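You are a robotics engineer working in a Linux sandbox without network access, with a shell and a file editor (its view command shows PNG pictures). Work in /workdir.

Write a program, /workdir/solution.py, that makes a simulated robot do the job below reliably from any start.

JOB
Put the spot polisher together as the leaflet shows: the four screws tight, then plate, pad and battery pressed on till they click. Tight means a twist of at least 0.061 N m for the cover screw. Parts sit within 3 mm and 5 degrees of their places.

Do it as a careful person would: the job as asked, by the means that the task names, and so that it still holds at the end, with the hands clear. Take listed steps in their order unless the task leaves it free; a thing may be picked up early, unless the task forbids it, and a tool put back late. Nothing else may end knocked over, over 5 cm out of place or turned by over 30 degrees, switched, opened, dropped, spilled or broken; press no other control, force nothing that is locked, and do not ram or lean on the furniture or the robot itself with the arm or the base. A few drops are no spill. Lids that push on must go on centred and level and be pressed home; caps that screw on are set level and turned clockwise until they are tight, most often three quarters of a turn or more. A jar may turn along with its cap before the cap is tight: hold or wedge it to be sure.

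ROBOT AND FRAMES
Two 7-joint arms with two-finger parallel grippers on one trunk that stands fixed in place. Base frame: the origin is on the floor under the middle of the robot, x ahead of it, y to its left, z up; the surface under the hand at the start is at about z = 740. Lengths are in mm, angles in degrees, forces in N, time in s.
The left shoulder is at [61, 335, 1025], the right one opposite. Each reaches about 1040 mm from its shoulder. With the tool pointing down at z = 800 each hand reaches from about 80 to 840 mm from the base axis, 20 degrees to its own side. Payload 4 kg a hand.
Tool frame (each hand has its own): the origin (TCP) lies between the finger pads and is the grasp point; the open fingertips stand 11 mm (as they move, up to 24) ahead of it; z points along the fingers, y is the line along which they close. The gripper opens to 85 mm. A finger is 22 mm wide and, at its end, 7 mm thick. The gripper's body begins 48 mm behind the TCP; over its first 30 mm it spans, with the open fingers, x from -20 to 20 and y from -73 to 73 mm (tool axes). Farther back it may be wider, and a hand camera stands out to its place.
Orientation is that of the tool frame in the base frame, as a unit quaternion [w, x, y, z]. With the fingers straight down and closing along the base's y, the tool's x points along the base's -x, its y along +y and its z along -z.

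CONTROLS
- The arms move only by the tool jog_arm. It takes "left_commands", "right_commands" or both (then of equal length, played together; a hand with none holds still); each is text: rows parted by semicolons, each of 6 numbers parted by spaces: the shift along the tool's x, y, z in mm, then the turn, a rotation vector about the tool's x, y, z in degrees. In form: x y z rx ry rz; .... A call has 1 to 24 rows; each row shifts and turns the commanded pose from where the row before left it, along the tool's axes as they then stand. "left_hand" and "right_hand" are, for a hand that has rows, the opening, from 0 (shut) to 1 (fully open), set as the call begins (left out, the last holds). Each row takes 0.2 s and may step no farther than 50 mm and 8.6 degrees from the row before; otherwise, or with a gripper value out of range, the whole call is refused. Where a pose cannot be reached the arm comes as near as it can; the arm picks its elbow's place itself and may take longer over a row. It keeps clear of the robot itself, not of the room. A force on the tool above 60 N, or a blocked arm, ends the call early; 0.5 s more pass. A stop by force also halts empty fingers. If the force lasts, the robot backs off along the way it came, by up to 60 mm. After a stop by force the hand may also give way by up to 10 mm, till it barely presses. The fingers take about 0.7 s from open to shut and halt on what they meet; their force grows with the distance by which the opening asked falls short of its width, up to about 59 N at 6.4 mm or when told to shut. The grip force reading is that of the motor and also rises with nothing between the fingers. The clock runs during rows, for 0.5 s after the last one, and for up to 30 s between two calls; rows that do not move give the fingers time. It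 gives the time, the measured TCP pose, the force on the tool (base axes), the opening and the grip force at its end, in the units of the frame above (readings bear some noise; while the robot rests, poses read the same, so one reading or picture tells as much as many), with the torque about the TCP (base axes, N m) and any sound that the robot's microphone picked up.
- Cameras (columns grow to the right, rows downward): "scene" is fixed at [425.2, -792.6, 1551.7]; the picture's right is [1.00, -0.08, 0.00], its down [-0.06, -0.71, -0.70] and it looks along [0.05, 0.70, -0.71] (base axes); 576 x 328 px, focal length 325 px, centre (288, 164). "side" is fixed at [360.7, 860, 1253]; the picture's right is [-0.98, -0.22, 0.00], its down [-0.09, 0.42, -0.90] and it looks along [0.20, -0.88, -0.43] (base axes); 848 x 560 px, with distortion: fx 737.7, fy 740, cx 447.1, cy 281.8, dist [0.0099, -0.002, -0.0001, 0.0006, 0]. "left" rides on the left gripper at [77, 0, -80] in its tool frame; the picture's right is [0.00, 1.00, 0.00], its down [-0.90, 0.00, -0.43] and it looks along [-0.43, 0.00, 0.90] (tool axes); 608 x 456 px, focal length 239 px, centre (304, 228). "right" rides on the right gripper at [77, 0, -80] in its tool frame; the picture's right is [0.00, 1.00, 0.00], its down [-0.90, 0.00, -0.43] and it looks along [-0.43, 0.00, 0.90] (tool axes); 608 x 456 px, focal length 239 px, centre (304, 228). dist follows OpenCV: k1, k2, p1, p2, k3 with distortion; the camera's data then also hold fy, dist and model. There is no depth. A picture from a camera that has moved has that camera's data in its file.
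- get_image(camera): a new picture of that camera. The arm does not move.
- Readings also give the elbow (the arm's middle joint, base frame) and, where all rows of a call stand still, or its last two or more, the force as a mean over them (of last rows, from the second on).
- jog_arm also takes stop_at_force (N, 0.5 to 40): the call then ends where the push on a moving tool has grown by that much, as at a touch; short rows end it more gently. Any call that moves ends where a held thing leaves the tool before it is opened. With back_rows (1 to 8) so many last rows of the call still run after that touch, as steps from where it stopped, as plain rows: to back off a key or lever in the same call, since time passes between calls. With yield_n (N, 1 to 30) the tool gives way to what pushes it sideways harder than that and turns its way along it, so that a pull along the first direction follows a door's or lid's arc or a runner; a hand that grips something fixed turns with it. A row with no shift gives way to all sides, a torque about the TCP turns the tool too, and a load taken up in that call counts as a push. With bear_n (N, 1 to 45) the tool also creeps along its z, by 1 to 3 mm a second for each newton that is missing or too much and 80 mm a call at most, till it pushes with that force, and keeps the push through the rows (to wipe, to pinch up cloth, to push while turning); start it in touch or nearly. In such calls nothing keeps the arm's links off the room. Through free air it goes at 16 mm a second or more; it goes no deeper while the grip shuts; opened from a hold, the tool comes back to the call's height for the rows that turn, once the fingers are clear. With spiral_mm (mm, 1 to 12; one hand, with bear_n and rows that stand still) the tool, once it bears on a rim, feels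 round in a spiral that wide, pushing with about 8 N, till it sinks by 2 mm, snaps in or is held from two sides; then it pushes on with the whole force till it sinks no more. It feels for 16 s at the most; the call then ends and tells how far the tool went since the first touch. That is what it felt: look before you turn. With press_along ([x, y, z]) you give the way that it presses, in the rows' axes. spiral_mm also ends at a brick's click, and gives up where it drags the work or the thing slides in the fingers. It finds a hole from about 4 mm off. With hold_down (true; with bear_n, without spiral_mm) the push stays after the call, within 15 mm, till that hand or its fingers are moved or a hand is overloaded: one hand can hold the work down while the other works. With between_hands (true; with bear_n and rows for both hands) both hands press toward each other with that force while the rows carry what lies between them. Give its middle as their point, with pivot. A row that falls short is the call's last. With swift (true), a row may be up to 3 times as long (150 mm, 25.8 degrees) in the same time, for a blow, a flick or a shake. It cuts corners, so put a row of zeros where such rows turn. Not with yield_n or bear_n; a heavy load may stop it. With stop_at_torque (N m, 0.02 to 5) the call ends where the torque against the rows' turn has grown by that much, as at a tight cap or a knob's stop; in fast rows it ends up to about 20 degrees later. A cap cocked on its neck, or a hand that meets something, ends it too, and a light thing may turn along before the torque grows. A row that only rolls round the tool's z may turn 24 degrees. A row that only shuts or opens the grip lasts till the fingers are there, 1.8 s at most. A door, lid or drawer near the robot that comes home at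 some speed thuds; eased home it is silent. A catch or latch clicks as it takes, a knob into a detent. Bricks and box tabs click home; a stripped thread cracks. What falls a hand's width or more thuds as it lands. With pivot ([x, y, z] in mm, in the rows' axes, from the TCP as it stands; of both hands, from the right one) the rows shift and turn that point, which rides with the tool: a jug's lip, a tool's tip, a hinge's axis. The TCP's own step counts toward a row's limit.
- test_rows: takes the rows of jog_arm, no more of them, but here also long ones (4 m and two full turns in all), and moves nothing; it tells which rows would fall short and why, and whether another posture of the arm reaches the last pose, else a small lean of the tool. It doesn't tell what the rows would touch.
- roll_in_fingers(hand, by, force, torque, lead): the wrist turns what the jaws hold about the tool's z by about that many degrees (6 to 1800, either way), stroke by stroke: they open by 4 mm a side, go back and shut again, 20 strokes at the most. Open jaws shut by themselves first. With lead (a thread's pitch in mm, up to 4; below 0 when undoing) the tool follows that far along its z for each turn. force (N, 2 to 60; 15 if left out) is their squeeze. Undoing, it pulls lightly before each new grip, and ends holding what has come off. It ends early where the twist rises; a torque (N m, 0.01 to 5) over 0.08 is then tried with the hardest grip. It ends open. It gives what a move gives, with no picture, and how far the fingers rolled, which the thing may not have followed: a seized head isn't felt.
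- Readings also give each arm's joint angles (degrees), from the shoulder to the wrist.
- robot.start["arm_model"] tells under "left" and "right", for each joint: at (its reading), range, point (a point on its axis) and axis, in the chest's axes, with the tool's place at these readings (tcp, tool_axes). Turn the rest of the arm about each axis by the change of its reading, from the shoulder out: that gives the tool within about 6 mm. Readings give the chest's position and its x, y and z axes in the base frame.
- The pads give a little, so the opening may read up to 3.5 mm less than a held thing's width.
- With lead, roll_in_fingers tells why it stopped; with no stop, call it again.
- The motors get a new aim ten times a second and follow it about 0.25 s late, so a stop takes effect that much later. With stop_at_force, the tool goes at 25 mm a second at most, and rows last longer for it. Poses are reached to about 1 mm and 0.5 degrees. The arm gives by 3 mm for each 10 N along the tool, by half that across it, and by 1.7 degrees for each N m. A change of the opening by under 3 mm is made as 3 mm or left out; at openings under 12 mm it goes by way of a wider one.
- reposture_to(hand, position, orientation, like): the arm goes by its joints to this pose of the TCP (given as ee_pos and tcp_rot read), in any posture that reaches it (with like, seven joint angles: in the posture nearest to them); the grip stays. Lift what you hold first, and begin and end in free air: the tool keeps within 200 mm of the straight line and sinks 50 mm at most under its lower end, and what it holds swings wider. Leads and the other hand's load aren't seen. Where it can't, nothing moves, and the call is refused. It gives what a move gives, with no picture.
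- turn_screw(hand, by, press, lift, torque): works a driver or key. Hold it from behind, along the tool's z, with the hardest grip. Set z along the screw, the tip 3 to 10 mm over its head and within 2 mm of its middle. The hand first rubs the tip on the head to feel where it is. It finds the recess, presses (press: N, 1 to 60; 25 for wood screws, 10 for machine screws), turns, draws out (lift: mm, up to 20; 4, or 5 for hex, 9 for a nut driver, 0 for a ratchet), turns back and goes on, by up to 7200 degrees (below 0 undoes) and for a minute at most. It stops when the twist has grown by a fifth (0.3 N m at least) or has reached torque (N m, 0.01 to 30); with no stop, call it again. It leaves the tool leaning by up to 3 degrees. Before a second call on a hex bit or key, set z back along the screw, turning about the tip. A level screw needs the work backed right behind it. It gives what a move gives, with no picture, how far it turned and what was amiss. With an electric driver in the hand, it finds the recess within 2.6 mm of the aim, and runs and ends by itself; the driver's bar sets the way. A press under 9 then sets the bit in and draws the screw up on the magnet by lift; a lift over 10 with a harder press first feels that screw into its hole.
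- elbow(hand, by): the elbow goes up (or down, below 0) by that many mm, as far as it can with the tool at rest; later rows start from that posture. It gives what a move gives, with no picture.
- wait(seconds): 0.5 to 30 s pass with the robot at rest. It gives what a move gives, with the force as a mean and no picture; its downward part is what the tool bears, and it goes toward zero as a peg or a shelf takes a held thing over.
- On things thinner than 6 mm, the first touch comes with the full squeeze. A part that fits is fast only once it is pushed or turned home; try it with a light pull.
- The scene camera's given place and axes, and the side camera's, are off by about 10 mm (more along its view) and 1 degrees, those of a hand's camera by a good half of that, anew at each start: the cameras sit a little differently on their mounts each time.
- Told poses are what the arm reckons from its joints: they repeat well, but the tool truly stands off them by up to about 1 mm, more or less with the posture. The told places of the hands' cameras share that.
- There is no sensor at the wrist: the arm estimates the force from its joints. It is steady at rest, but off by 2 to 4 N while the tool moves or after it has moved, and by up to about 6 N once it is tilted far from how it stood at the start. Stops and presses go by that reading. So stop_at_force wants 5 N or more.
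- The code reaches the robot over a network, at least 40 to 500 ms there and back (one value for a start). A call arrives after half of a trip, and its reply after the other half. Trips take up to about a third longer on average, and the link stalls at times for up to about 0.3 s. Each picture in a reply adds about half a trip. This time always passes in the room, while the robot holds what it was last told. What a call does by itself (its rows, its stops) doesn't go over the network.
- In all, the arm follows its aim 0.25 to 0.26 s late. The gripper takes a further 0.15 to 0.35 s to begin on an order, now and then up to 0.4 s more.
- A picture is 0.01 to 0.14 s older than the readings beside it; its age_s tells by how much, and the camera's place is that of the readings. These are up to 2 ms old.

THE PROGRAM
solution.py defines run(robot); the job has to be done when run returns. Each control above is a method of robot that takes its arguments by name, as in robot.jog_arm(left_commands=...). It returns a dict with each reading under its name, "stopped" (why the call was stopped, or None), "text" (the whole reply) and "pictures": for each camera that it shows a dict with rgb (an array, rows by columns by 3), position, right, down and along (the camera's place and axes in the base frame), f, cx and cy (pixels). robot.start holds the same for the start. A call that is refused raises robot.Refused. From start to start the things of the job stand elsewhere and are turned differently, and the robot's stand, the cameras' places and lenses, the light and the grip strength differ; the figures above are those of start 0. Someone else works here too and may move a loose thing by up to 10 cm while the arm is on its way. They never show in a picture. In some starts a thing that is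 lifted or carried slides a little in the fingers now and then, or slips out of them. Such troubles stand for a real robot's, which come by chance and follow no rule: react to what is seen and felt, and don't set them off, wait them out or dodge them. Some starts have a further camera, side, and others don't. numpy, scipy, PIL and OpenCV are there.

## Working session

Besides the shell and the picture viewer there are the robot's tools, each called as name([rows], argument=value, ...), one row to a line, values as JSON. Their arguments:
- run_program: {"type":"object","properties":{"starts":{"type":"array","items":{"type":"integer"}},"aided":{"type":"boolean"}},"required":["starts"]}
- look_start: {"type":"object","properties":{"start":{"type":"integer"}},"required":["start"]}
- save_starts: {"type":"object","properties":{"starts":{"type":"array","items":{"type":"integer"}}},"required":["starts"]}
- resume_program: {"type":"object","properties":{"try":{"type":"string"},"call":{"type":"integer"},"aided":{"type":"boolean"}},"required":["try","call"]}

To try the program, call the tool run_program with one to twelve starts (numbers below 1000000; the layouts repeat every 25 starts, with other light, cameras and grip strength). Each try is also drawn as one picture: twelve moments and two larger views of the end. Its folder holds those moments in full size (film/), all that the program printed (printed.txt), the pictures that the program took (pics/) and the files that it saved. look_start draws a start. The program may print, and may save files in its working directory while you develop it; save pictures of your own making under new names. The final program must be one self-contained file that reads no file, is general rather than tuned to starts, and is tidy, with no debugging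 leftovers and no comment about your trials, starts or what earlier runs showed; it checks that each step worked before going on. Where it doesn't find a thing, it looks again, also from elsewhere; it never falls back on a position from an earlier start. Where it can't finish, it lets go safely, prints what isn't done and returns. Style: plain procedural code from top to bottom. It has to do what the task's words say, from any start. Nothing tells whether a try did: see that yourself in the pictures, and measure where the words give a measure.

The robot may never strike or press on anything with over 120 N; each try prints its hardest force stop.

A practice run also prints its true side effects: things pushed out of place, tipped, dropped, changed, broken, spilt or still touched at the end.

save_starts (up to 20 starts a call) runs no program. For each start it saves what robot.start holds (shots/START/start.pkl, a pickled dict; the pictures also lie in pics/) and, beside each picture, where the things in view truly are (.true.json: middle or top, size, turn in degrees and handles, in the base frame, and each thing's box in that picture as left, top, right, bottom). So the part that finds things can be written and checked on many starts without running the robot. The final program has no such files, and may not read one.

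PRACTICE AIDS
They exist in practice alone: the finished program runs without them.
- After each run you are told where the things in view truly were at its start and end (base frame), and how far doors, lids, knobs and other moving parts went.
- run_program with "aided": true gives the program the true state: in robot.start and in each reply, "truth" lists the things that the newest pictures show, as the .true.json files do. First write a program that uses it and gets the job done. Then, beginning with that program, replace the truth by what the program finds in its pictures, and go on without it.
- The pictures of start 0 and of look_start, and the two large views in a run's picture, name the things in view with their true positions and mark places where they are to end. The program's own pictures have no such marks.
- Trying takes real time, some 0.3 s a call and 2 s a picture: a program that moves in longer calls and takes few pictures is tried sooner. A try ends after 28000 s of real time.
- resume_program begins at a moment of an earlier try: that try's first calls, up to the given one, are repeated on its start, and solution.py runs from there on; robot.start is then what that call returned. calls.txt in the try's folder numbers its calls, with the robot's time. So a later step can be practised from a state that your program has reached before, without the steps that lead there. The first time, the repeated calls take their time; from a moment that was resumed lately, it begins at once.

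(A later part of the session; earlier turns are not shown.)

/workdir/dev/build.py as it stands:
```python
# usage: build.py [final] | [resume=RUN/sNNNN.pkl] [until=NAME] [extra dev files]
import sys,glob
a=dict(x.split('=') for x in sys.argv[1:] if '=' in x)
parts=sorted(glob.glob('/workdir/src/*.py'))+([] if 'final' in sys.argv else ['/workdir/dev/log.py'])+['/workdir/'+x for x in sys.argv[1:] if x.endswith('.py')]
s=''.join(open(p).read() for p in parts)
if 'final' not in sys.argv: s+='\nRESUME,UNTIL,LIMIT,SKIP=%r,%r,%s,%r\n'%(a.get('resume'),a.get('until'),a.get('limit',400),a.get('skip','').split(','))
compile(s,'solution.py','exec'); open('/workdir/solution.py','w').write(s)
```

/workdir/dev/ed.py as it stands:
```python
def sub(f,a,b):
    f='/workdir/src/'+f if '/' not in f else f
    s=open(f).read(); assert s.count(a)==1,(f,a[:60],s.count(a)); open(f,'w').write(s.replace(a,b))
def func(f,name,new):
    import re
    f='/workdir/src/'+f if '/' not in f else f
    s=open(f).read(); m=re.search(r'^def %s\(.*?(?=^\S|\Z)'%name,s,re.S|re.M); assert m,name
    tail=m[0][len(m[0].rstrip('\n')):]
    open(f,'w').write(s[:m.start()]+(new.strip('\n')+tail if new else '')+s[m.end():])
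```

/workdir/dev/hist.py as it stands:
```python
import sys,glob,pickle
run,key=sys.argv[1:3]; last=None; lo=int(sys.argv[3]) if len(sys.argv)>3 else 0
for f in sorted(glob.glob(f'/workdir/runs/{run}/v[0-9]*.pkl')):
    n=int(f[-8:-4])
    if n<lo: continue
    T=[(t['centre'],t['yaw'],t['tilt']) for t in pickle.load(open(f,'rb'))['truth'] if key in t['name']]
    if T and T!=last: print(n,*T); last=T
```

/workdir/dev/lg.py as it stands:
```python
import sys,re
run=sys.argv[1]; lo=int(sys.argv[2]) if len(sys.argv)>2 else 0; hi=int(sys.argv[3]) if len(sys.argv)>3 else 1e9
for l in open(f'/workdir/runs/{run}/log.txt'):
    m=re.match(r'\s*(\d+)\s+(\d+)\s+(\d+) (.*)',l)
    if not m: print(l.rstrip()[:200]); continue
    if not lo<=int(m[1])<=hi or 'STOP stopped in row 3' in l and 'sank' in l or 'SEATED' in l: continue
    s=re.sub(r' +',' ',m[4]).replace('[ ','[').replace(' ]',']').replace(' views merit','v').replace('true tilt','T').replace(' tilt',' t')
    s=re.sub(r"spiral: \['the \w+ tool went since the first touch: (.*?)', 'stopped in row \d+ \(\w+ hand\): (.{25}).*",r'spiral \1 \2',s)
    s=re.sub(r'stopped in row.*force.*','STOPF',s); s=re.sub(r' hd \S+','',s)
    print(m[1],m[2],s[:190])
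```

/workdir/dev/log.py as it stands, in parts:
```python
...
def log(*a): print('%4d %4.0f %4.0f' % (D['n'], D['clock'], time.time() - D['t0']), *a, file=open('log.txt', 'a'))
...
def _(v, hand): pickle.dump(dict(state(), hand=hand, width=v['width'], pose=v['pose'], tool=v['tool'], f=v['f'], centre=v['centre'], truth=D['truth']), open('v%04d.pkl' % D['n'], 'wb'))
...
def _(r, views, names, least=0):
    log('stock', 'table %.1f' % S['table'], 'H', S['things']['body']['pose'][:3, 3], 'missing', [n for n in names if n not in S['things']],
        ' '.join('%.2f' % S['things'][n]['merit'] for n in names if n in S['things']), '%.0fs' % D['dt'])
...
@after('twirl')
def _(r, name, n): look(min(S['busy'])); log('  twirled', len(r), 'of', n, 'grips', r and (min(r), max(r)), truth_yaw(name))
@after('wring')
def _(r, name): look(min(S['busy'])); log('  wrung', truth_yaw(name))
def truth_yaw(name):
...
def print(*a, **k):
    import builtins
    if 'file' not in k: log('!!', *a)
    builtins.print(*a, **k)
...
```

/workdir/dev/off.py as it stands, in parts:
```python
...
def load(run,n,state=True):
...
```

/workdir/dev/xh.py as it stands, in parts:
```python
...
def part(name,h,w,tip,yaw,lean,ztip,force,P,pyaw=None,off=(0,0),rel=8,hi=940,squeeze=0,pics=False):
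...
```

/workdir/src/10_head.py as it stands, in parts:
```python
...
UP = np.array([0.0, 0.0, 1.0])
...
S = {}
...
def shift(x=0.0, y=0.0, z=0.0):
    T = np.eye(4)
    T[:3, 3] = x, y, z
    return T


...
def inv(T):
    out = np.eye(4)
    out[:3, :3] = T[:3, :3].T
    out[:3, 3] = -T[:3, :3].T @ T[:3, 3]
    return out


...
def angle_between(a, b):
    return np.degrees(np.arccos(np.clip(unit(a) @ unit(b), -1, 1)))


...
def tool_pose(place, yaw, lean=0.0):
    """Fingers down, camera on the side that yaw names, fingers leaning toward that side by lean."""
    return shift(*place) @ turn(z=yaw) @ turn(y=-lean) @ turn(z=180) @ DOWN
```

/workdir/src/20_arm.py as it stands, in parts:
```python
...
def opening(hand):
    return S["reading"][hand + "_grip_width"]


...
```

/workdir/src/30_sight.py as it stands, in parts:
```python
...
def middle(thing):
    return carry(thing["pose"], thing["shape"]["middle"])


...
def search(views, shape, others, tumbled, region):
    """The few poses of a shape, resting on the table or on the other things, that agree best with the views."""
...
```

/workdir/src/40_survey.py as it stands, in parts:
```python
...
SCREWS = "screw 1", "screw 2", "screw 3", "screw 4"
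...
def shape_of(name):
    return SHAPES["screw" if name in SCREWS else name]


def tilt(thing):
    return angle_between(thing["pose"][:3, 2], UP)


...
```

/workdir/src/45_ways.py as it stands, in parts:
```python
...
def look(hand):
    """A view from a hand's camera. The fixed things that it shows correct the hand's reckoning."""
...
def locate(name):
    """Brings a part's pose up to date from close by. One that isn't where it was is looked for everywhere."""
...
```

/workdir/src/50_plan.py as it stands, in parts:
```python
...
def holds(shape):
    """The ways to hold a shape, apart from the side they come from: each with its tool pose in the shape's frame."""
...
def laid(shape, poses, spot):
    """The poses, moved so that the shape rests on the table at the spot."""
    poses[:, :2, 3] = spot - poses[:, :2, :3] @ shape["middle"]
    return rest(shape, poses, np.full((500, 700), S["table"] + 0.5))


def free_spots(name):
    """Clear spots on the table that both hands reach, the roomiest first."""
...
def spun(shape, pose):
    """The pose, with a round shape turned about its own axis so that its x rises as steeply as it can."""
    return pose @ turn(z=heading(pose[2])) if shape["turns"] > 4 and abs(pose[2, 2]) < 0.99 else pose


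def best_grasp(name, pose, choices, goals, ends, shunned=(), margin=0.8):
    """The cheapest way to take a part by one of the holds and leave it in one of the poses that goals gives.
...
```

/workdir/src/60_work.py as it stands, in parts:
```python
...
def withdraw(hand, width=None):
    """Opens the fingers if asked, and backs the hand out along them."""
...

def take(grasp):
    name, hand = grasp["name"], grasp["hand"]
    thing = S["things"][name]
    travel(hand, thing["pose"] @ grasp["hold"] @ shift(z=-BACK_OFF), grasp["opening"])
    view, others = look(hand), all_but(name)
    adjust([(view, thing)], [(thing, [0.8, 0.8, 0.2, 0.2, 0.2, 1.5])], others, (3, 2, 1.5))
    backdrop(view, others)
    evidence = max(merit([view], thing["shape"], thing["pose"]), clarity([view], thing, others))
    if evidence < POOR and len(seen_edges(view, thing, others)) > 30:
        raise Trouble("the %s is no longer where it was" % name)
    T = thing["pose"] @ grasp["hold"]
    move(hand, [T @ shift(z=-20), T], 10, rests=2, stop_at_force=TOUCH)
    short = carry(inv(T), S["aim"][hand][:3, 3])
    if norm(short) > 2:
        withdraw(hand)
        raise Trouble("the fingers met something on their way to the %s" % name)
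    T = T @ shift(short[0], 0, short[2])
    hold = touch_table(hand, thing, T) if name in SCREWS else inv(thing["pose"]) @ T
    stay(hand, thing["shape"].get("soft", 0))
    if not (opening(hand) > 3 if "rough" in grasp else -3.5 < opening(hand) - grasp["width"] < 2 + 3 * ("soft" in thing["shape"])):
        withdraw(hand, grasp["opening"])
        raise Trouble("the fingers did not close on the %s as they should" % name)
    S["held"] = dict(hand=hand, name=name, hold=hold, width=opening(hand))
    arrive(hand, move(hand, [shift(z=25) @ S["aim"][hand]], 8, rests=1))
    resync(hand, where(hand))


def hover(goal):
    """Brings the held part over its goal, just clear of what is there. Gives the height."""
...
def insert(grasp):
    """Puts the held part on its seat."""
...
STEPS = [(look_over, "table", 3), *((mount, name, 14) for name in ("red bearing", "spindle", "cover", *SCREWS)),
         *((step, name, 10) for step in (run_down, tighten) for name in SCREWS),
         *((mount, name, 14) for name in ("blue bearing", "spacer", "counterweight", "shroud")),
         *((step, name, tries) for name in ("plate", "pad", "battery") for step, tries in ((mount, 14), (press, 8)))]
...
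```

```bash
cd /workdir; cut -c1-230 runs/035_start113/jogs.txt | awk '($1>=503 && $1<=509)||($1>=529 && $1<=532)'; python3 dev/lg.py 030_start113 385 412 | grep -v "press aim"; python3 dev/hist.py 030_start113 counterweight 385 | head -30
```

```text
503 right 13 [-123.9  202.7   41.8    0.5  -58.5    1.4] {} aim0 [645.9 104.9 803.7] -> [456.6 -99.9 797.2] F [-0.5, 0.7, -1.5] w 33.7 7.7 J [ 29.  74.  26.  48. -34. 113.  -7.] 
504 right 4 [10.   0.1  8.2  0.   0.   0. ] {'stop_at_force': 9.0} aim0 [456.8 -99.9 797.3] -> [457.5 -99.6 788.2] F [-0.7, 1.6, 5.1] w 33.7 7.6 J [ 28.  75.  26.  47. -34. 113.  -7.] 
505 right 1 [0. 0. 0. 0. 0. 0.] {'right_hand': 0.8} aim0 [ 457.  -100.   784.4] -> [457.6 -99.9 788.1] F [-0.7, 1.3, -1.6] w 68.1 0.0 J [ 28.  75.  25.  47. -34. 113.  -7.] 
506 right 5 [  0.   0. -35.   0.   0.   0.] {} aim0 [ 457.  -100.   784.4] -> [ 483.6 -100.1  807.1] F [-1.3, 0.6, -2.5] w 68.1 0.1 J [ 24.  76.  16.  36. -28. 118. -14.] 
507 right 2 [-41.1   0.  -34.5   0.    0.    0. ] {} aim0 [ 483.7 -100.   807. ] -> [484.7 -99.4 857.4] F [0.6, 1.2, -2.7] w 68.1 0.1 J [ 14.  73. -19.  36.  -3. 117. -28.] 
508 right 1 [-1.6 -0.  -1.4  0.   0.   0. ] {} aim0 [484.7 -99.4 857.4] -> [484.9 -99.8 858.7] F [0.2, 0.2, -2.7] w 68.1 0.0 J [ 14.  73. -21.  36.  -2. 117. -29.] 
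509 right 15 [-27.3  61.4  26.9 -24.1  40.6 -60.2] {'right_hand': 1.0} aim0 [484.7 -99.4 859.5] -> [ 488.1 -170.   830.3] F [0.5, -1.2, -0.2] w 85.1 0.1 J [ -0.  40. -32. 100.  28.  48.  15.] 
529 left 7 [ 0.9  0.9 33.1 -0.   0.  -0. ] {'stop_at_force': 9.0} aim0 [ 482.9 -100.9  799.2] -> [ 484.  -101.8  766.5] F [-2.4, -0.5, 0.1] w 76.2 0.1 J [ 38.  58. -16.  69.  16.  56. -65.] 
530 left 1 [0. 0. 0. 0. 0. 0.] {'left_hand': 0.3764705882352941} aim0 [ 483.9 -101.6  766.2] -> [ 484.1 -101.8  768.9] F [-2.8, -1.2, 4.1] w 27.8 29.0 J [ 38.  57. -16.  69.  16.  56. -65.] 
531 left 1 [0. 0. 0. 0. 0. 0.] {'left_hand': 0.8941176470588236} aim0 [ 483.9 -101.6  766.2] -> [ 483.8 -101.6  766.9] F [-2.4, 0.2, 0.5] w 75.8 0.1 J [ 38.  58. -16.  69.  16.  56. -65.] 
532 left 5 [  0.   0. -35.   0.   0.   0.] {} aim0 [ 483.9 -101.6  766.2] -> [ 484.2 -101.7  801.9] F [-2.9, 0.4, 0.6] w 75.8 0.1 J [ 38.  55. -16.  68.  15.  59. -64.] 
385 966  seen spacer 3v 0.61 [579.8 189.1 836.6] t 0.2 yaw 60.0 | err [-0.2 -0.9 0.6] T 0 yaw -146.0 1s
385 966 == mount counterweight
393 978  seen counterweight 3v 0.70 [553.8 306.5 746.5] t 0.0 yaw 174.3 | err [-0.2 -1.5 0.5] T 0 yaw 174.0 2s
393 978  plan left w31 pitch0 lean0 x0.2 d4.4 o51/43 c2.2 [580.1 189.3 841.6] 1s
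399 991  took merit 0.85 w 30.7 g 58.3 short [-0. 0. -0.] offset [0.1 1. -0.3]
401 995  hold slid [-0.2 -0. 0.1] [-0. 0.2 -0.4] w 30.7 g 57.4 offset [0.3 0.1 0.4] [580.7 183.7 879.7] t 0.2 yaw -89.7 | err [0.7 -0.3 0.7] T 1 yaw -90.0
402 998  lower from 32 high 0.6 [-0.2 -0.4] F [-2.5, -0.1, 5.3] 
410 1011  seen counterweight 3v 0.63 [579.5 184.6 847.] t 1.7 yaw -91.3 | err [0.5 -0.4 0.] T 0 yaw -91.0 1s
410 1011 == mount shroud
  File "solution.py", line 1825, in run
    try: _run(Proxy(robot))
         ~~~~^^^^^^^^^^^^^^
  File "solution.py", line 1700, in run
    persist(*step)
    ~~~~~~~^^^^^^^
  File "solution.py", line 1812, in persist
    D['deadline'] = D['clock'] + (LIMIT if D['clock'] else 1e9); _persist(step, name, tries); D['deadline'] = 1e9
                                                                 ~~~~~~~~^^^^^^^^^^^^^^^^^^^
  File "solution.py", line 1652, in persist
    if step(name, notes):
       ~~~~^^^^^^^^^^^^^
  File "solution.py", line 1528, in mount
    locate(name)
    ~~~~~~^^^^^^
  File "solution.py", line 1078, in locate
    take_stock(hunt(), [name], least)
    ~~~~~~~~~~^^^^^^^^^^^^^^^^^^^^^^^
  File "solution.py", line 1746, in new
    t = time.time(); r = old(*a, **k); D['dt'] = time.time() - t; hook(r, *a, **k); return r
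                         ~~~^^^^^^^^^
  File "solution.py", line 888, in take_stock
    found = max(filter(None, (find(name, views, TABLE, tumbled) for tumbled in attitudes)), key=lambda t: t["merit"], default=None)
  File "solution.py", line 888, in <genexpr>
    found = max(filter(None, (find(name, views, TABLE, tumbled) for tumbled in attitudes)), key=lambda t: t["merit"], default=None)
                              ~~~~^^^^^^^^^^^^^^^^^^^^^^^^^^^^^
  File "solution.py", line 842, in find
    found = [settle(views, dict(shape=shape, pose=pose), others) for pose in search(views, shape, others, tumbled, region)]
                                                                             ~~~~~~^^^^^^^^^^^^^^^^^^^^^^^^^^^^^^^^^^^^^^^
  File "solution.py", line 778, in search
    poses = guesses(views, shape, 12000 if tumbled else 3000, tumbled, region)
  File "solution.py", line 749, in guesses
    rays = np.vstack(rays)
    return _nx.concatenate(arrs, 0, dtype=dtype, casting=casting)
           ~~~~~~~~~~~~~~~^^^^^^^^^^^^^^^^^^^^^^^^^^^^^^^^^^^^^^^
ValueError: need at least one array to concatenate

385 ([554.0, 308.0, 746.0], 174.0, 0)
401 ([580.0, 184.0, 879.0], -90.0, 1)
406 ([579.0, 185.0, 847.0], -91.0, 0)
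432 ([579.0, 185.0, 847.0], -91.0, 1)
457 ([580.0, 185.0, 847.0], -92.0, 1)
475 ([580.0, 185.0, 847.0], -93.0, 1)
497 ([580.0, 186.0, 847.0], -85.0, 1)
```

```bash
cd /workdir; cat > tmp/cw.py <<'EOF'
import glob,pickle,re,os
for run in sorted(glob.glob('runs/0[123]*')):
    vs=sorted(glob.glob(run+'/v*.pkl')); out=[]
    if not os.path.exists(run+'/log.txt'): continue
    steps=[(int(l.split()[0]),l.split('==')[1].strip()) for l in open(run+'/log.txt') if ' == ' in l]
    if not any('shroud' in s for _,s in steps): continue
    last=None
    for v in vs:
        n=int(v[-8:-4]); st=[s for k,s in steps if k<n]
        if not st or not any(x in st[-1] for x in ('counter','shroud','plate','pad','battery')): continue
        t=[t for t in pickle.load(open(v,'rb'))['truth'] if t['name']=='brass counterweight']
        if t and abs(t[0]['centre'][2]-847)<2:
            if out and out[-1][0]==st[-1]: out[-1][1]=t[0]['yaw']
            else: out.append([st[-1],t[0]['yaw']])
    print(run[5:], ' '.join('%s:%.0f'%(s.split()[0][0]+s.split()[1][:3],y) for s,y in out))
EOF
python3 tmp/cw.py
```

```text
018_start11 mcou:-91 mshr:-91 mpla:-91 ppla:-91 mpad:-88 ppad:-88 mbat:-88 pbat:-88
018_start20 mcou:-90 mshr:-90 mpla:-90 ppla:-92 mpad:-66 ppad:-66 mbat:-66 pbat:-66
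018_start3 mcou:-92 mshr:-92 mpla:-91 ppla:-92 mpad:-55
019_start0 mcou:-91 mshr:-91 mpla:-91 ppla:-92 mpad:-93 ppad:-93 mbat:-93 pbat:-93
019_start4 mcou:-91 mshr:-91 mpla:-91 ppla:-91 mpad:-91 ppad:-91 mbat:-91 pbat:-91
021_start5 mcou:-90 mshr:-91 mpla:-91 ppla:-91 mpad:-92 ppad:-92 mbat:-92 pbat:-92
021_start7 mcou:-90 mshr:-91 mpla:-91 ppla:-91 mpad:-91 ppad:-91 mbat:-91 pbat:-91
021_start9 mcou:-91 mshr:-91 mpla:-91 ppla:-92 mpad:-92 ppad:-92 mbat:-92 pbat:-92
024_start12 mcou:-90 mshr:-90 mpla:-90 ppla:-90 mpad:-90 ppad:-90 mbat:-90 pbat:-90
024_start14 mcou:-90 mshr:-90 mpla:-91 ppla:-91 mpad:-91 ppad:-91 mbat:-91 pbat:-91
024_start22 mcou:-90 mshr:-90 mpla:-89 ppla:-89 mpad:-89 ppad:-89 mbat:-89 pbat:-89
027_start101 mcou:-89 mshr:-90 mpla:-90 ppla:-90 mpad:-91 ppad:-91 mbat:-91 pbat:-91
027_start103 mcou:-89 mshr:-89 mpla:-88 ppla:-89 mpad:-89 ppad:-89 mbat:-89 pbat:-89
027_start108 mcou:-90 mshr:-90 mpla:-90 ppla:-91 mpad:-91 ppad:-91 mbat:-91 pbat:-91
027_start110 mcou:-90 mshr:-90 mpla:-90 ppla:-90 mpad:-90 ppad:-90 mbat:-90 pbat:-90
027_start115 mcou:-89 mshr:-89 mpla:-89 ppla:-89 mpad:-89 ppad:-89 mbat:-89 pbat:-89
030_start113 mcou:-91 mshr:-91 mpla:-92 ppla:-93 mpad:-85
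030_start116 mcou:-90 mshr:-90 mpla:-89 ppla:-90 mpad:-90 ppad:-90 mbat:-90 pbat:-90
030_start117 mcou:-90 mshr:-90 mpla:-90 ppla:-90 mpad:-90 ppad:-90 mbat:-90 pbat:-90
030_start118 mcou:-90 mshr:-90 mpla:-89 ppla:-90 mpad:-89 ppad:-89 mbat:-89 pbat:-89
030_start119 mcou:-90 mshr:-90 mpla:-90 ppla:-91 mpad:-91 ppad:-91 mbat:-91 pbat:-91
030_start121 mcou:-91 mshr:-91 mpla:-91 ppla:-91 mpad:-91 ppad:-91 mbat:-91 pbat:-91
030_start124 mcou:-90 mshr:-90 mpla:-90 ppla:-90 mpad:-91 ppad:-91 mbat:-91 pbat:-91
```

```bash
cd /workdir; cat > tmp/pads.py <<'EOF'
import glob,re,os
for run in sorted(glob.glob('runs/0[123]*')):
    if not os.path.exists(run+'/log.txt') or run[5:8]<'019': continue
    on=False; out=[]
    for l in open(run+'/log.txt'):
        if ' == ' in l: on='mount pad' in l
        if not on: continue
        m=re.search(r'plan (\w+)( \w+)? w\d+ pitch(\S+) lean\d+ x(\S+) d(\S+)',l)
        if m: out.append('| p%s d%s'%(m[3],m[5]))
        m=re.search(r'took merit \S+ w (\S+) g (\S+)',l)
        if m: out.append('w%s g%s'%(m[1],m[2]))
        m=re.search(r'hold slid.* w (\S+) g (\S+)',l)
        if m: out.append('-> w%s g%s'%(m[1],m[2]))
        if '!!' in l: out.append(l.split('!!')[1].strip()[:24].upper())
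    if out: print(run[5:],' '.join(out))
EOF
python3 tmp/pads.py
```

```text
019_start0 | p10 d6.3 w33.6 g8.7 -> w33.6 g9.4
019_start4 | p0 d8.8 w34.0 g9.8 -> w34.0 g9.6
021_start5 | p0 d8.8 w33.7 g7.6 -> w33.7 g7.3
021_start7 | p0 d8.8 w32.0 g9.4 -> w32.0 g9.8
021_start9 | p0 d8.8 w33.6 g11.4 -> w33.6 g11.1
024_start12 | p0 d8.8 w34.4 g8.8 -> w34.4 g9.3
024_start14 | p0 d8.8 w34.0 g5.7 -> w34.0 g6.3
024_start22 | p0 d8.8 w34.9 g26.0 THE PAD SLIPPED OUT; TRY | p0 d8.8 w31.6 g11.8 -> w31.6 g12.1
027_start101 | p10 d6.3 w34.5 g8.6 -> w34.5 g8.8
027_start103 | p0 d8.8 w34.8 g7.1 -> w34.8 g6.9
027_start108 | p0 d8.8 w33.6 g8.7 -> w33.6 g9.2
027_start110 | p0 d8.8 w34.0 g9.5 -> w34.0 g10.0
027_start115 | p0 d8.8 w34.6 g6.9 -> w34.6 g7.2
030_start113 | p10 d6.3 w29.2 g37.1 THE PAD SLIPPED OUT; TRY
030_start116 | p0 d8.8 w34.0 g7.2 -> w34.0 g7.8
030_start117 | p0 d8.8 w32.8 g7.7 -> w32.3 g9.0
030_start118 | p20 d4.3 w34.1 g9.4 -> w34.1 g8.7
030_start119 | p0 d8.8 w34.4 g9.5 -> w34.4 g9.2 | p0 d6.3 w34.4 g10.2 -> w34.4 g10.2
030_start121 | p0 d8.8 w34.5 g7.9 -> w34.5 g7.5 | p0 d6.3 w34.5 g9.2 -> w34.5 g9.3
030_start124 | p10 d6.3 w34.4 g8.3 -> w34.4 g8.4
035_start113 | p-160 d1.2 w33.7 g7.3 THE RIGHT ARM WAS STOPPE | p0 d8.8 THE FINGERS DID NOT CLOS | p0 d8.8 w31.4 g11.8 -> w31.4 g12.1
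```

```bash
cd /workdir; cat > tmp/cw2.py <<'EOF'
import glob,pickle,sys
for run in sys.argv[1:]:
    last=None
    for v in sorted(glob.glob('runs/'+run+'/v*.pkl')):
        T={t['name']:t for t in pickle.load(open(v,'rb'))['truth']}
        if 'brass counterweight' in T and abs(T['brass counterweight']['centre'][2]-847)<2:
            row=[(n[:5],T[n]['yaw']) for n in ('brass counterweight','spindle gear','backing plate','spot pad','spindle spacer') if n in T and abs(T[n]['centre'][2]-850)<45]
            if row!=last: print(run,v[-8:-4],row)
            last=row
EOF
python3 tmp/cw2.py 018_start20 030_start113 | cut -c1-150 | tail -32
```

```text
018_start20 0639 [('brass', -90.0), ('spind', 60.0), ('spind', -118.0)]
018_start20 0685 [('brass', -90.0), ('spind', 60.0), ('backi', 10.0), ('spind', -118.0)]
018_start20 0708 [('brass', -92.0), ('spind', 60.0), ('backi', 10.0), ('spind', -119.0)]
018_start20 0734 [('brass', -73.0), ('spind', 61.0), ('backi', 11.0), ('spind', -100.0)]
018_start20 0740 [('brass', -66.0), ('spind', 63.0), ('backi', 13.0), ('spot ', 121.0), ('spind', -93.0)]
030_start113 0406 [('brass', -91.0), ('spind', 102.0), ('spind', -146.0)]
030_start113 0452 [('brass', -91.0), ('spind', 102.0), ('backi', -36.0), ('spind', -146.0)]
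030_start113 0457 [('brass', -92.0), ('spind', 102.0), ('backi', -36.0), ('spind', -146.0)]
030_start113 0475 [('brass', -93.0), ('spind', 102.0), ('backi', -36.0), ('spind', -146.0)]
030_start113 0497 [('brass', -85.0), ('spind', 106.0), ('backi', -31.0), ('spind', -142.0)]
```

```bash
cd /workdir; python3 - <<'EOF'
import sys; sys.path.insert(0,'dev')
from ed import *
sub('60_work.py','''    if not (opening(hand) > 3 if "rough" in grasp else -3.5 < opening(hand) - grasp["width"] < 2 + 3 * ("soft" in thing["shape"])):
''','''    if not closed_well(grasp):
''')
sub('60_work.py','''def take(grasp):''','''def closed_well(grasp):
    """Whether the fingers stand as they should on a part. A soft one that pushes back hard is about to pop out."""
    hand = grasp["hand"]
    if "soft" in shape_of(grasp["name"]):
        return 3 < S["reading"][hand + "_grip_force"] < 18
    return opening(hand) > 3 if "rough" in grasp else -3.5 < opening(hand) - grasp["width"] < 2


def take(grasp):''')
sub('dev/log.py',"def _(r, name, n): look(min(S['busy'])); log('  twirled'","def _(r, name, n): log('  twirled'")
sub('dev/log.py',"def _(r, name): look(min(S['busy'])); log('  wrung'","def _(r, name): log('  wrung'")
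EOF
cat > tmp/x_drop.py <<'EOF'

def drop(name, notes):
    if notes: return True
    locate(name)
    thing = S["things"][name]; shape = thing["shape"]; spot = free_spots(name)[0]
    thing["pose"] = spun(shape, thing["pose"])
    want = np.random.default_rng(int(abs(middle(thing)[0] * 100))).uniform(75, 135)
    def goals(name, grip_pose):
        Ps = laid(shape, np.array([tool_pose((0, 0, 0), yaw, lean) @ inv(grip_pose) for lean in range(-60, 61, 10) for yaw in range(0, 360, 60)]), spot)
        return sorted(((abs(angle_between(P[:3, 2], UP) - want) / 3, shift(z=25) @ P) for P in Ps), key=lambda c: c[0])[:12]
    g = best_grasp(name, thing["pose"], holds(shape), goals, {})
    if not np.isfinite(g["cost"]): return True
    notes.append(1)
    take(g); hover(g["goal"]); withdraw(g["hand"], 85)
    thing["pose"] = shift(z=-25) @ g["goal"]
    log('  DROPPED', name, 'at tilt %.0f' % tilt(thing), spot)
    return True
STEPS[:] = [x for s in STEPS if s[1] not in SCREWS for x in ([(drop, s[1], 2), s] if s[0] is mount and s[1] in ("cover", "spindle", "shroud", "plate", "battery", "blue bearing") else [s])]
EOF
python3 dev/build.py limit=900 tmp/x_drop.py
```

```text
(no output)
```

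run_program(starts=[126,131,136,141], aided=true)

```text
start 126: the program ran to its end; ended at 1110 s after 500 calls; force stops 0; side effects: none; picture: runs/036_start126/film.png
truly, at the start (base frame, mm): small red bearing middle [717.0, 317.0, 746.0], turned 36.0 degrees; spindle gear middle [509.0, -341.0, 780.0], turned 142.0 degrees; gear cover middle [685.0, 204.0, 751.0], turned 32.0 degrees; large blue bearing middle [559.0, 210.0, 747.0], turned 30.0 degrees; spindle spacer middle [759.0, 70.0, 744.0], turned 55.0 degrees; brass counterweight middle [532.0, 350.0, 746.0], turned -146.0 degrees; head shroud middle [617.0, 337.0, 761.0], turned 40.0 degrees; cover screw middle [461.0, -109.0, 743.0], turned -138.0 degrees; cover screw middle [492.0, -8.0, 743.0], turned 149.0 degrees; cover screw middle [679.0, -384.0, 743.0], turned -94.0 degrees; cover screw middle [505.0, -103.0, 743.0], turned -144.0 degrees; backing plate middle [472.0, 92.0, 755.0], turned -112.0 degrees; spot pad middle [737.0, -60.0, 751.0], turned 104.0 degrees; slim battery pack middle [783.0, -291.0, 770.0], turned -15.0 degrees; tee hex key middle [605.0, -345.0, 797.0], turned -90.0 degrees
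truly, at the end (base frame, mm): small red bearing middle [580.0, 90.0, 788.0], turned -103.0 degrees; spindle gear middle [580.0, 90.0, 825.0], turned 29.0 degrees; gear cover middle [580.0, 90.0, 814.0], turned 0.0 degrees; large blue bearing middle [580.0, 90.0, 825.0], turned 154.0 degrees; spindle spacer middle [580.0, 90.0, 837.0], turned 25.0 degrees; brass counterweight middle [580.0, 85.0, 847.0], turned -90.0 degrees; head shroud middle [580.0, 89.0, 830.0], turned -66.0 degrees; cover screw middle [461.0, -109.0, 743.0], turned -138.0 degrees; cover screw middle [492.0, -8.0, 743.0], turned 149.0 degrees; cover screw middle [679.0, -384.0, 743.0], turned -94.0 degrees; cover screw middle [505.0, -103.0, 743.0], turned -144.0 degrees; backing plate middle [580.0, 90.0, 869.0], turned 24.0 degrees; spot pad middle [580.0, 90.0, 889.0], turned 150.0 degrees; slim battery pack middle [580.0, -129.0, 810.0], turned 90.0 degrees; tee hex key middle [605.0, -345.0, 797.0], turned -90.0 degrees
the cover slipped out; trying again
a move was refused: row 2 steps farther than a row can; nothing moved; trying again
the shroud slipped out; trying again
The spot polisher is assembled.

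start 131: the program ran to its end; ended at 1737 s after 748 calls; force stops 0; side effects: spot plate on the floor; picture: runs/036_start131/film.png
truly, at the start (base frame, mm): small red bearing middle [470.0, 331.0, 746.0], turned -142.0 degrees; spindle gear middle [799.0, -333.0, 780.0], turned -105.0 degrees; gear cover middle [807.0, 315.0, 751.0], turned 34.0 degrees; large blue bearing middle [523.0, 102.0, 747.0], turned -84.0 degrees; spindle spacer middle [819.0, 8.0, 744.0], turned -173.0 degrees; brass counterweight middle [504.0, 179.0, 746.0], turned -48.0 degrees; head shroud middle [372.0, 178.0, 761.0], turned 112.0 degrees; cover screw middle [531.0, -307.0, 743.0], turned -107.0 degrees; cover screw middle [499.0, -304.0, 743.0], turned 103.0 degrees; cover screw middle [477.0, -391.0, 743.0], turned 164.0 degrees; cover screw middle [778.0, 24.0, 743.0], turned 8.0 degrees; backing plate middle [466.0, -2.0, 755.0], turned 86.0 degrees; spot pad middle [718.0, 207.0, 751.0], turned -138.0 degrees; slim battery pack middle [822.0, -75.0, 769.0], turned -4.0 degrees; tee hex key middle [655.0, -295.0, 797.0], turned -90.0 degrees
truly, at the end (base frame, mm): small red bearing middle [630.0, 141.0, 788.0], turned 33.0 degrees; spindle gear middle [630.0, 140.0, 825.0], turned -168.0 degrees; gear cover middle [630.0, 140.0, 814.0], turned -180.0 degrees; large blue bearing middle [630.0, 140.0, 825.0], turned 94.0 degrees; spindle spacer middle [630.0, 141.0, 837.0], turned 172.0 degrees; brass counterweight middle [630.0, 135.0, 847.0], turned -90.0 degrees; head shroud middle [630.0, 140.0, 830.0], turned 150.0 degrees; cover screw middle [524.0, -329.0, 743.0], turned 34.0 degrees; cover screw middle [499.0, -304.0, 743.0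], turned 103.0 degrees; cover screw middle [477.0, -391.0, 743.0], turned 164.0 degrees; cover screw middle [778.0, 24.0, 743.0], turned 8.0 degrees; backing plate middle [-1946.0, -3169.0, 25.0], turned -128.0 degrees; spot pad middle [718.0, 207.0, 751.0], turned -138.0 degrees; slim battery pack middle [822.0, -75.0, 769.0], turned -4.0 degrees; tee hex key middle [655.0, -295.0, 797.0], turned -90.0 degrees
the spindle slipped out; trying again
Stopped: the plate is nowhere to be seen. Not done: mount plate, press plate, mount pad, press pad, drop battery, mount battery, press battery.

start 136: the program ran to its end; ended at 1393 s after 596 calls; force stops 0; side effects: none; picture: runs/036_start136/film.png
truly, at the start (base frame, mm): small red bearing middle [803.0, -18.0, 746.0], turned -131.0 degrees; spindle gear middle [576.0, -415.0, 780.0], turned -105.0 degrees; gear cover middle [431.0, 317.0, 751.0], turned 52.0 degrees; large blue bearing middle [707.0, 304.0, 747.0], turned -87.0 degrees; spindle spacer middle [715.0, 105.0, 744.0], turned 167.0 degrees; brass counterweight middle [651.0, 220.0, 746.0], turned -25.0 degrees; head shroud middle [545.0, -89.0, 761.0], turned -179.0 degrees; cover screw middle [403.0, -315.0, 743.0], turned 146.0 degrees; cover screw middle [568.0, -330.0, 743.0], turned -91.0 degrees; cover screw middle [402.0, -270.0, 743.0], turned -151.0 degrees; backing plate middle [834.0, -74.0, 755.0], turned -4.0 degrees; spot pad middle [739.0, -60.0, 751.0], turned 17.0 degrees; slim battery pack middle [759.0, -449.0, 769.0], turned -138.0 degrees; tee hex key middle [655.0, -345.0, 797.0], turned -90.0 degrees
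truly, at the end (base frame, mm): small red bearing middle [630.0, 90.0, 788.0], turned -172.0 degrees; spindle gear middle [631.0, 90.0, 825.0], turned -79.0 degrees; gear cover middle [631.0, 90.0, 814.0], turned 0.0 degrees; large blue bearing middle [631.0, 91.0, 825.0], turned -169.0 degrees; spindle spacer middle [631.0, 91.0, 837.0], turned -180.0 degrees; brass counterweight middle [631.0, 86.0, 847.0], turned -84.0 degrees; head shroud middle [631.0, 90.0, 830.0], turned -108.0 degrees; cover screw middle [403.0, -315.0, 743.0], turned 146.0 degrees; cover screw middle [568.0, -330.0, 743.0], turned -91.0 degrees; cover screw middle [402.0, -270.0, 743.0], turned -151.0 degrees; backing plate middle [631.0, 90.0, 869.0], turned -94.0 degrees; spot pad middle [631.0, 90.0, 889.0], turned -17.0 degrees; slim battery pack middle [630.0, -130.0, 809.0], turned -90.0 degrees; tee hex key middle [655.0, -345.0, 797.0], turned -90.0 degrees
The spot polisher is assembled.

start 141: the program ran to its end; ended at 1653 s after 648 calls; force stops 0; side effects: none; picture: runs/036_start141/film.png
truly, at the start (base frame, mm): small red bearing middle [619.0, 339.0, 746.0], turned 158.0 degrees; spindle gear middle [820.0, 29.0, 780.0], turned 50.0 degrees; gear cover middle [532.0, 421.0, 751.0], turned -86.0 degrees; large blue bearing middle [773.0, 352.0, 747.0], turned 124.0 degrees; spindle spacer middle [731.0, 330.0, 744.0], turned -2.0 degrees; brass counterweight middle [531.0, 220.0, 746.0], turned 177.0 degrees; head shroud middle [500.0, 131.0, 761.0], turned 130.0 degrees; cover screw middle [553.0, -345.0, 743.0], turned -59.0 degrees; cover screw middle [786.0, -80.0, 743.0], turned -50.0 degrees; cover screw middle [830.0, -52.0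, 743.0], turned -96.0 degrees; cover screw middle [468.0, -109.0, 743.0], turned -62.0 degrees; backing plate middle [770.0, 221.0, 755.0], turned -131.0 degrees; spot pad middle [533.0, 19.0, 751.0], turned -59.0 degrees; slim battery pack middle [417.0, -177.0, 769.0], turned -132.0 degrees; tee hex key middle [655.0, -295.0, 797.0], turned -90.0 degrees
truly, at the end (base frame, mm): small red bearing middle [630.0, 140.0, 788.0], turned 155.0 degrees; spindle gear middle [631.0, 140.0, 825.0], turned 4.0 degrees; gear cover middle [630.0, 139.0, 814.0], turned -180.0 degrees; large blue bearing middle [631.0, 140.0, 825.0], turned 38.0 degrees; spindle spacer middle [631.0, 140.0, 837.0], turned 33.0 degrees; brass counterweight middle [630.0, 136.0, 847.0], turned -95.0 degrees; head shroud middle [631.0, 139.0, 830.0], turned 138.0 degrees; cover screw middle [553.0, -345.0, 743.0], turned -59.0 degrees; cover screw middle [786.0, -80.0, 743.0], turned -50.0 degrees; cover screw middle [830.0, -52.0, 743.0], turned -96.0 degrees; cover screw middle [463.0, -118.0, 743.0], turned 81.0 degrees; backing plate middle [631.0, 140.0, 869.0], turned -120.0 degrees; spot pad middle [631.0, 140.0, 889.0], turned -153.0 degrees; slim battery pack middle [630.0, -80.0, 809.0], turned -89.0 degrees; tee hex key middle [655.0, -295.0, 797.0], turned -90.0 degrees
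the fingers met something on their way to the plate; trying again
the fingers met something on their way to the plate; trying again
the fingers met something on their way to the plate; trying again
the fingers met something on their way to the plate; trying again
the fingers met something on their way to the plate; trying again
the fingers met something on their way to the plate; trying again
the fingers met something on their way to the plate; trying again
the plate does not go onto its seat; trying again
The spot polisher is assembled.
```

```bash
cd /workdir; for r in 126 131 136 141; do echo "#### $r"; python3 dev/lg.py 036_start$r | grep -v "press aim\|hold slid\|took" | awk '/DROPPED/{on=1} /== (drop|press|mount (spacer|counter|pad|red))/{on=0} on' | cut -c1-150 | sed 's/ yaw [-0-9.]*//g; s/ [0-9]*s$//' ; done > tmp/o.txt; wc tmp/o.txt; grep -v "lower from\|== mount" tmp/o.txt | head -130
```

```text
  216  2863 14479 tmp/o.txt
#### 126
75 209  DROPPED spindle at t 120 [440. 200.]
84 222  seen spindle 3v 0.62 [445.8 215.9 760.] t 105.8 | err [-5.2 -0.1 5.] T 105
93 236  seen spindle 3v 0.59 [445.9 215.9 760.2] t 105.8 | err [-5.1 -0.1 5.2] T 105
93 236  plan left w10 pitch-50 lean56 x4.2 d-1.5 o30/22 c5.3 [580.1 89.4 785.1]
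113 283  seen spindle 3v 0.62 [580.8 89.4 825.5] t 0.2 | err [-0.2 -0.6 0.5] T 0
338 795  DROPPED plate at t 90 [440. 190.]
347 809  seen plate 3v 0.65 [426.1 136.9 759.4] t 40.9 | err [-1.9 -2.1 1.4] T 41
356 821  seen plate 3v 0.66 [426.2 137.1 759.1] t 40.4 | err [-1.8 -1.9 1.1] T 41
356 821  plan left w50 pitch0 lean40 x0.0 d6.5 o70/62 c2.2 [580.1 89.4 855.1]
374 858  seen plate 3v 0.69 [579.9 89.7 870.5] t 0.5 | err [-0.1 -0.3 0.5] T 0
453 1014  DROPPED battery at t 90 [440. 190.]
463 1037  seen battery 3v 0.54 [430.4 183.2 774.6] t 88.5 | err [-0.6 -0.8 0.6] T 90
463 1037  plan right w51 pitch60 lean29 x-12.6 d6.7 o71/63 c5.2 [580. -130.6 791.1]
481 1078  heard snap
491 1092  seen battery 3v 0.76 [580.1 -129.5 808.9] t 2.1 | err [0.1 -0.5 -1.1] T 2
#### 131
74 208  DROPPED spindle at t 110 [470. -140.]
83 221  seen spindle 3v 0.60 [495.3 -139.1 760.6] t 106.8 | err [-1.7 -1.1 5.6] T 105
91 235  seen spindle 3v 0.66 [493.9 -139.4 761.2] t 105.7 | err [-3.1 -1.4 6.2] T 105
91 235  plan right w10 pitch60 lean46 x-4.8 d0.2 o30/22 c5.2 [630.8 139.8 785.7]
97 253  STOP stopped in row 5 (right hand): the held thing left the tool; the commanded pose is now the measured one
97 253 !! the spindle slipped out; trying again
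106 267  seen spindle 3v 0.66 [496.7 -143.1 761.1] t 105.8 | err [-2.3 -1.1 7.1] T 105
106 267  plan right w10 pitch-50 lean56 x4.2 d-1.5 o30/22 c5.9 [630.8 139.8 785.7]
118 318  spiral: ['the right tool went since the first touch: [-0.6, 2.3, -0.7]']
127 337  seen spindle 3v 0.63 [630.9 141. 824.6] t 0.2 | err [0.9 0. -0.4] T 0
144 387  DROPPED cover at t 110 [470. -140.]
152 401  seen cover 3v 0.72 [491.2 -108.6 752.] t 179.8
160 417  seen cover 3v 0.71 [491.2 -108.8 751.6] t 179.8
160 417  plan right STAGE w67 pitch140 lean40 x4.9 d3.1 o85/79 c16.9 [449.1 94.8 774.2]
180 492  seen cover 3v 0.76 [466.7 81.4 750.9] t 0.0 | err [-0.3 0.4 -0.1] T 0
189 507  seen cover 3v 0.71 [466.8 81.6 750.9] t 0.0 | err [-0.2 0.6 -0.1] T 0
189 507  plan left w31 pitch0 lean0 x0.0 d0.1 o51/43 c1.7 [630.8 139.8 803.7]
199 547  spiral [0.0, -0.9, -2.3] it sank and bears again, 
209 564  seen cover 3v 0.62 [630.6 139.1 813.8] t 0.4 | err [0.6 -0.9 -0.2] T 0
226 617  DROPPED blue bearing at t 90 [470. -140.]
235 631  seen blue bearing 3v 0.05 [457.7 -168.5 747.6] t 0.0 | err [-74.3 134.5 -2.4] T 90
261 680 stock table 740.7 H [630.8 139.8 740.7] missing ['blue bearing']
269 700 stock table 740.7 H [630.8 139.8 740.7] missing ['blue bearing']
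279 724 stock table 740.7 H [630.8 139.8 740.7] missing ['blue bearing']
287 738 stock table 740.7 H [630.8 139.8 740.7] missing ['blue bearing']
296 757 stock table 740.7 H [630.8 139.8 740.7] missing ['blue bearing']
303 770 stock table 740.7 H [630.8 139.8 740.7] missing ['blue bearing']
311 785 stock table 740.7 H [630.8 139.8 740.7] missing ['blue bearing']
320 805 stock table 740.7 H [630.8 139.8 740.7] missing ['blue bearing']
346 853 stock table 740.7 H [630.8 139.8 740.7] missing [] 0.46
354 870  seen blue bearing 3v 0.57 [533.2 -304.5 750.7] t 88.5 | err [1.2 -1.5 0.7] T 90
354 870  plan right STAGE w22 pitch80 lean17 x-1.6 d1.7 o42/34 c11.5 [471.2 -142. 744.9]
373 934  seen blue bearing 3v 0.76 [470.1 -140.6 747.2] t 0.0
373 934  plan left w22 pitch0 lean0 x0.0 d0.4 o42/34 c3.1 [630.8 139.8 821.7]
393 985  seen blue bearing 3v 0.61 [630.9 139.9 825.1] t 2.4 | err [0.9 -0.1 0.1] T 180
461 1141  DROPPED shroud at t 100 [470. -140.]
470 1154  seen shroud 3v 0.73 [433.3 -203.6 761.4] t 0.0 | err [0.3 -0.6 0.4] T 0
479 1171  seen shroud 3v 0.74 [433.3 -203.6 760.9] t 0.0 | err [0.3 -0.6 -0.1] T 0
479 1171  plan left w56 pitch0 lean0 x0.0 d7.0 o76/68 c1.2 [630.8 139.8 809.7]
498 1211  seen shroud 3v 0.74 [631.5 139.7 830.6] t 0.3 | err [1.5 -0.3 0.6] T 0
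517 1274  DROPPED plate at t 100 [470. -140.]
526 1288  seen plate 3v -0.03 [471.1 -140.5 766.3] t 99.9 | err [2417.1 3028.5 741.3] T 90
552 1337 stock table 740.7 H [630.8 139.8 740.7] missing ['plate']
560 1356 stock table 740.7 H [630.8 139.8 740.7] missing ['plate']
570 1382 stock table 740.7 H [630.8 139.8 740.7] missing ['plate']
578 1396 stock table 740.7 H [630.8 139.8 740.7] missing ['plate']
586 1414 stock table 740.7 H [630.8 139.8 740.7] missing ['plate']
593 1427 stock table 740.7 H [630.8 139.8 740.7] missing ['plate']
601 1442 stock table 740.7 H [630.8 139.8 740.7] missing ['plate']
610 1460 stock table 740.7 H [630.8 139.8 740.7] missing ['plate']
636 1508 stock table 740.7 H [630.8 139.8 740.7] missing ['plate']
662 1557 stock table 740.7 H [630.8 139.8 740.7] missing ['plate']
670 1576 stock table 740.7 H [630.8 139.8 740.7] missing ['plate']
680 1601 stock table 740.7 H [630.8 139.8 740.7] missing ['plate']
688 1614 stock table 740.7 H [630.8 139.8 740.7] missing ['plate']
696 1633 stock table 740.7 H [630.8 139.8 740.7] missing ['plate']
703 1646 stock table 740.7 H [630.8 139.8 740.7] missing ['plate']
711 1661 stock table 740.7 H [630.8 139.8 740.7] missing ['plate']
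720 1680 stock table 740.7 H [630.8 139.8 740.7] missing ['plate']
746 1728 stock table 740.7 H [630.8 139.8 740.7] missing ['plate']
746 1728 !! Stopped: the plate is nowhere to be seen. Not done: mount plate, press plate, mount pad, press pad, drop battery, mount battery, press bat
#### 136
91 264  DROPPED spindle at t 80 [470. 140.]
100 277  seen spindle 3v 0.67 [478.6 121.2 760.8] t 105.8 | err [-4.4 1.2 5.8] T 105
108 290  seen spindle 3v 0.67 [478.1 121.4 760.9] t 105.6 | err [-4.9 1.4 5.9] T 105
108 290  plan right w10 pitch-60 lean46 x4.8 d0.2 o30/22 c5.2 [630.8 90.3 785.2]
128 340  seen spindle 3v 0.64 [630.2 91.1 824.5] t 0.3 | err [0.2 0.1 -0.5] T 0
145 406  DROPPED cover at t 110 [470. 140.]
153 416  seen cover 3v 0.71 [435. 233. 751.3] t 179.4 | err [0. 0. 0.3] T 180
161 431  seen cover 3v 0.69 [435.2 233.1 751.1] t 179.3 | err [0.2 0.1 0.1] T 180
161 431  plan left STAGE w67 pitch-120 lean60 x-6.6 d5.2 o85/79 c15.9 [478.7 145. 772.2]
181 496  seen cover 3v 0.72 [498.2 155.7 750.6] t 0.0 | err [0.2 0.7 -0.4] T 0
189 511  seen cover 3v 0.72 [498.2 156.1 750.3] t 0.0 | err [0.2 1.1 -0.7] T 0
189 511  plan left w31 pitch0 lean0 x0.0 d0.2 o51/43 c1.7 [630.8 90.3 803.2]
208 552  seen cover 3v 0.66 [631. 90.6 813.7] t 0.3 | err [1. 0.6 -0.3] T 0
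226 599  DROPPED blue bearing at t 110 [470. 140.]
235 612  seen blue bearing 3v 0.03 [452.9 142. 747.1] t 0.0 | err [-50.1 174. -2.9] T 90
261 659 stock table 740.2 H [630.8 90.3 740.2] missing [] 0.54
269 676  seen blue bearing 3v 0.52 [503.6 -31.8 750.7] t 89.2 | err [0.6 0.2 0.7] T 90
269 676  plan left w22 pitch-60 lean29 x9.9 d0.2 o28/34 c9.5 [630.8 90.3 821.2]
288 724  seen blue bearing 3v 0.62 [630.7 90.9 825.1] t 2.7 | err [0.7 -0.1 0.1] T 0
373 928  DROPPED shroud at t 120 [470. -140.]
382 942  seen shroud 3v 0.71 [486.4 -160.2 760.7] t 0.0 | err [0.4 -0.2 -0.3] T 180
392 960  seen shroud 3v 0.69 [486. -160.1 761.] t 0.0 | err [-0. -0.1 -0.] T 180
392 960  plan left w56 pitch0 lean0 x0.0 d7.0 o76/68 c1.2 [630.8 90.3 809.2]
410 999  seen shroud 3v 0.72 [631. 90.6 830.2] t 0.5 | err [1. 0.6 0.2] T 180
428 1047  DROPPED plate at t 100 [470. -140.]
437 1061  seen plate 3v 0.65 [450.9 -88.7 760.5] t 41.0 | err [1.9 2.3 2.5] T 41
445 1074  seen plate 3v 0.62 [450.3 -88.5 760.] t 40.1 | err [1.3 2.5 2.] T 41
445 1074  plan right w50 pitch10 lean30 x-0.4 d6.5 o70/62 c2.1 [630.8 90.3 855.2]
459 1115  spiral: ['the right tool went since the first touch: [-1.8, -1.7, 0.0]']
468 1134  seen plate 3v 0.72 [631.1 91.3 870.4] t 0.7 | err [1.1 0.3 0.4] T 0
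545 1297  DROPPED battery at t 100 [470. -140.]
554 1311  seen battery 3v 0.53 [474.8 -132.8 774.3] t 89.8 | err [1.8 0.2 0.3] T 90
554 1311  plan right w51 pitch40 lean50 x-9.3 d2.9 o71/63 c4.2 [630.8 -129.7 791.2]
576 1355  heard snap
587 1370  seen battery 3v 0.75 [630.4 -129.5 807.1] t 1.1 | err [0.4 0.5 -1.9] T 0
#### 141
75 219  DROPPED spindle at t 90 [440. -30.]
84 239  seen spindle 3v 0.65 [335.9 -22.9 761.1] t 105.3 | err [-3.1 -2.9 6.1] T 105
93 264  seen spindle 3v 0.63 [336.3 -23.2 761.3] t 106.2 | err [-2.7 -3.2 6.3] T 105
93 264  plan right w10 pitch60 lean46 x-4.8 d1.7 o30/22 c4.9 [630.5 139.7 785.4]
111 313  seen spindle 3v 0.62 [631.1 139. 824.7] t 0.3 | err [0.1 0. -0.3] T 0
129 392  DROPPED cover at t 90 [440. -30.]
137 406  seen cover 3v 0.65 [468.7 -113.1 754.5] t 10.0 | err [-1.3 -1.1 -2.5] T 10
147 429  seen cover 3v 0.66 [469.1 -113.4 754.6] t 9.9 | err [-0.9 -1.4 -2.4] T 10
147 429  plan left w31 pitch0 lean10 x0.0 d0.1 o51/43 c2.2 [630.5 139.7 803.4]
168 483  seen cover 3v 0.53 [630.9 139.5 813.8] t 0.4 | err [-0.1 -0.5 -0.2] T 0
186 537  DROPPED blue bearing at t 110 [440. -30.]
195 554  seen blue bearing 3v 0.56 [320.1 37.1 750.6] t 89.4 | err [0.1 0.1 0.6] T 90
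204 572  seen blue bearing 3v 0.65 [320. 37.3 750.4] t 88.7 | err [0. 0.3 0.4] T 90
204 572  plan left w22 pitch60 lean29 x-9.9 d0.2 o42/34 c7.6 [630.5 139.7 821.4]
224 626  seen blue bearing 3v 0.55 [630.9 139.6 824.6] t 2.0 | err [0.9 -0.4 -0.4] T 0
```

```bash
cd /workdir; python3 tmp/cw.py | tail -4; python3 tmp/cw2.py 036_start136 036_start141 | cut -c1-150
```

```text
036_start126 mcou:-90 dshr:-90 mshr:-90 dpla:-90 mpla:-89 ppla:-89 mpad:-90 ppad:-90 dbat:-90 mbat:-90 pbat:-90
036_start131 mcou:-90 dshr:-90 mshr:-90 dpla:-90 mpla:-90
036_start136 mcou:-90 dshr:-90 mshr:-90 dpla:-90 mpla:-82 ppla:-83 mpad:-84 ppad:-84 dbat:-84 mbat:-84 pbat:-84
036_start141 mcou:-90 dshr:-90 mshr:-90 dpla:-90 mpla:-95 ppla:-95 mpad:-95 ppad:-95 dbat:-95 mbat:-95 pbat:-95
036_start136 0336 [('brass', -92.0), ('spind', -83.0), ('spind', 174.0)]
036_start136 0352 [('brass', -90.0), ('spind', -83.0), ('spind', 174.0)]
036_start136 0453 [('brass', -90.0), ('spind', -83.0), ('backi', -94.0), ('spind', 174.0)]
036_start136 0464 [('brass', -82.0), ('spind', -79.0), ('backi', -94.0), ('spind', -178.0)]
036_start136 0482 [('brass', -83.0), ('spind', -79.0), ('backi', -94.0), ('spind', -179.0)]
036_start136 0509 [('brass', -84.0), ('spind', -79.0), ('backi', -94.0), ('spot ', -17.0), ('spind', -180.0)]
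036_start141 0272 [('brass', -90.0), ('spind', 3.0), ('spind', 37.0)]
036_start141 0476 [('brass', -90.0), ('spind', 3.0), ('backi', -11.0), ('spind', 37.0)]
036_start141 0480 [('brass', -93.0), ('spind', 3.0), ('backi', -11.0), ('spind', 36.0)]
036_start141 0490 [('brass', -96.0), ('spind', 4.0), ('spind', 32.0)]
036_start141 0506 [('brass', -96.0), ('spind', 4.0), ('backi', -119.0), ('spind', 32.0)]
036_start141 0511 [('brass', -95.0), ('spind', 4.0), ('backi', -120.0), ('spind', 33.0)]
036_start141 0564 [('brass', -95.0), ('spind', 4.0), ('backi', -120.0), ('spot ', -153.0), ('spind', 33.0)]
```

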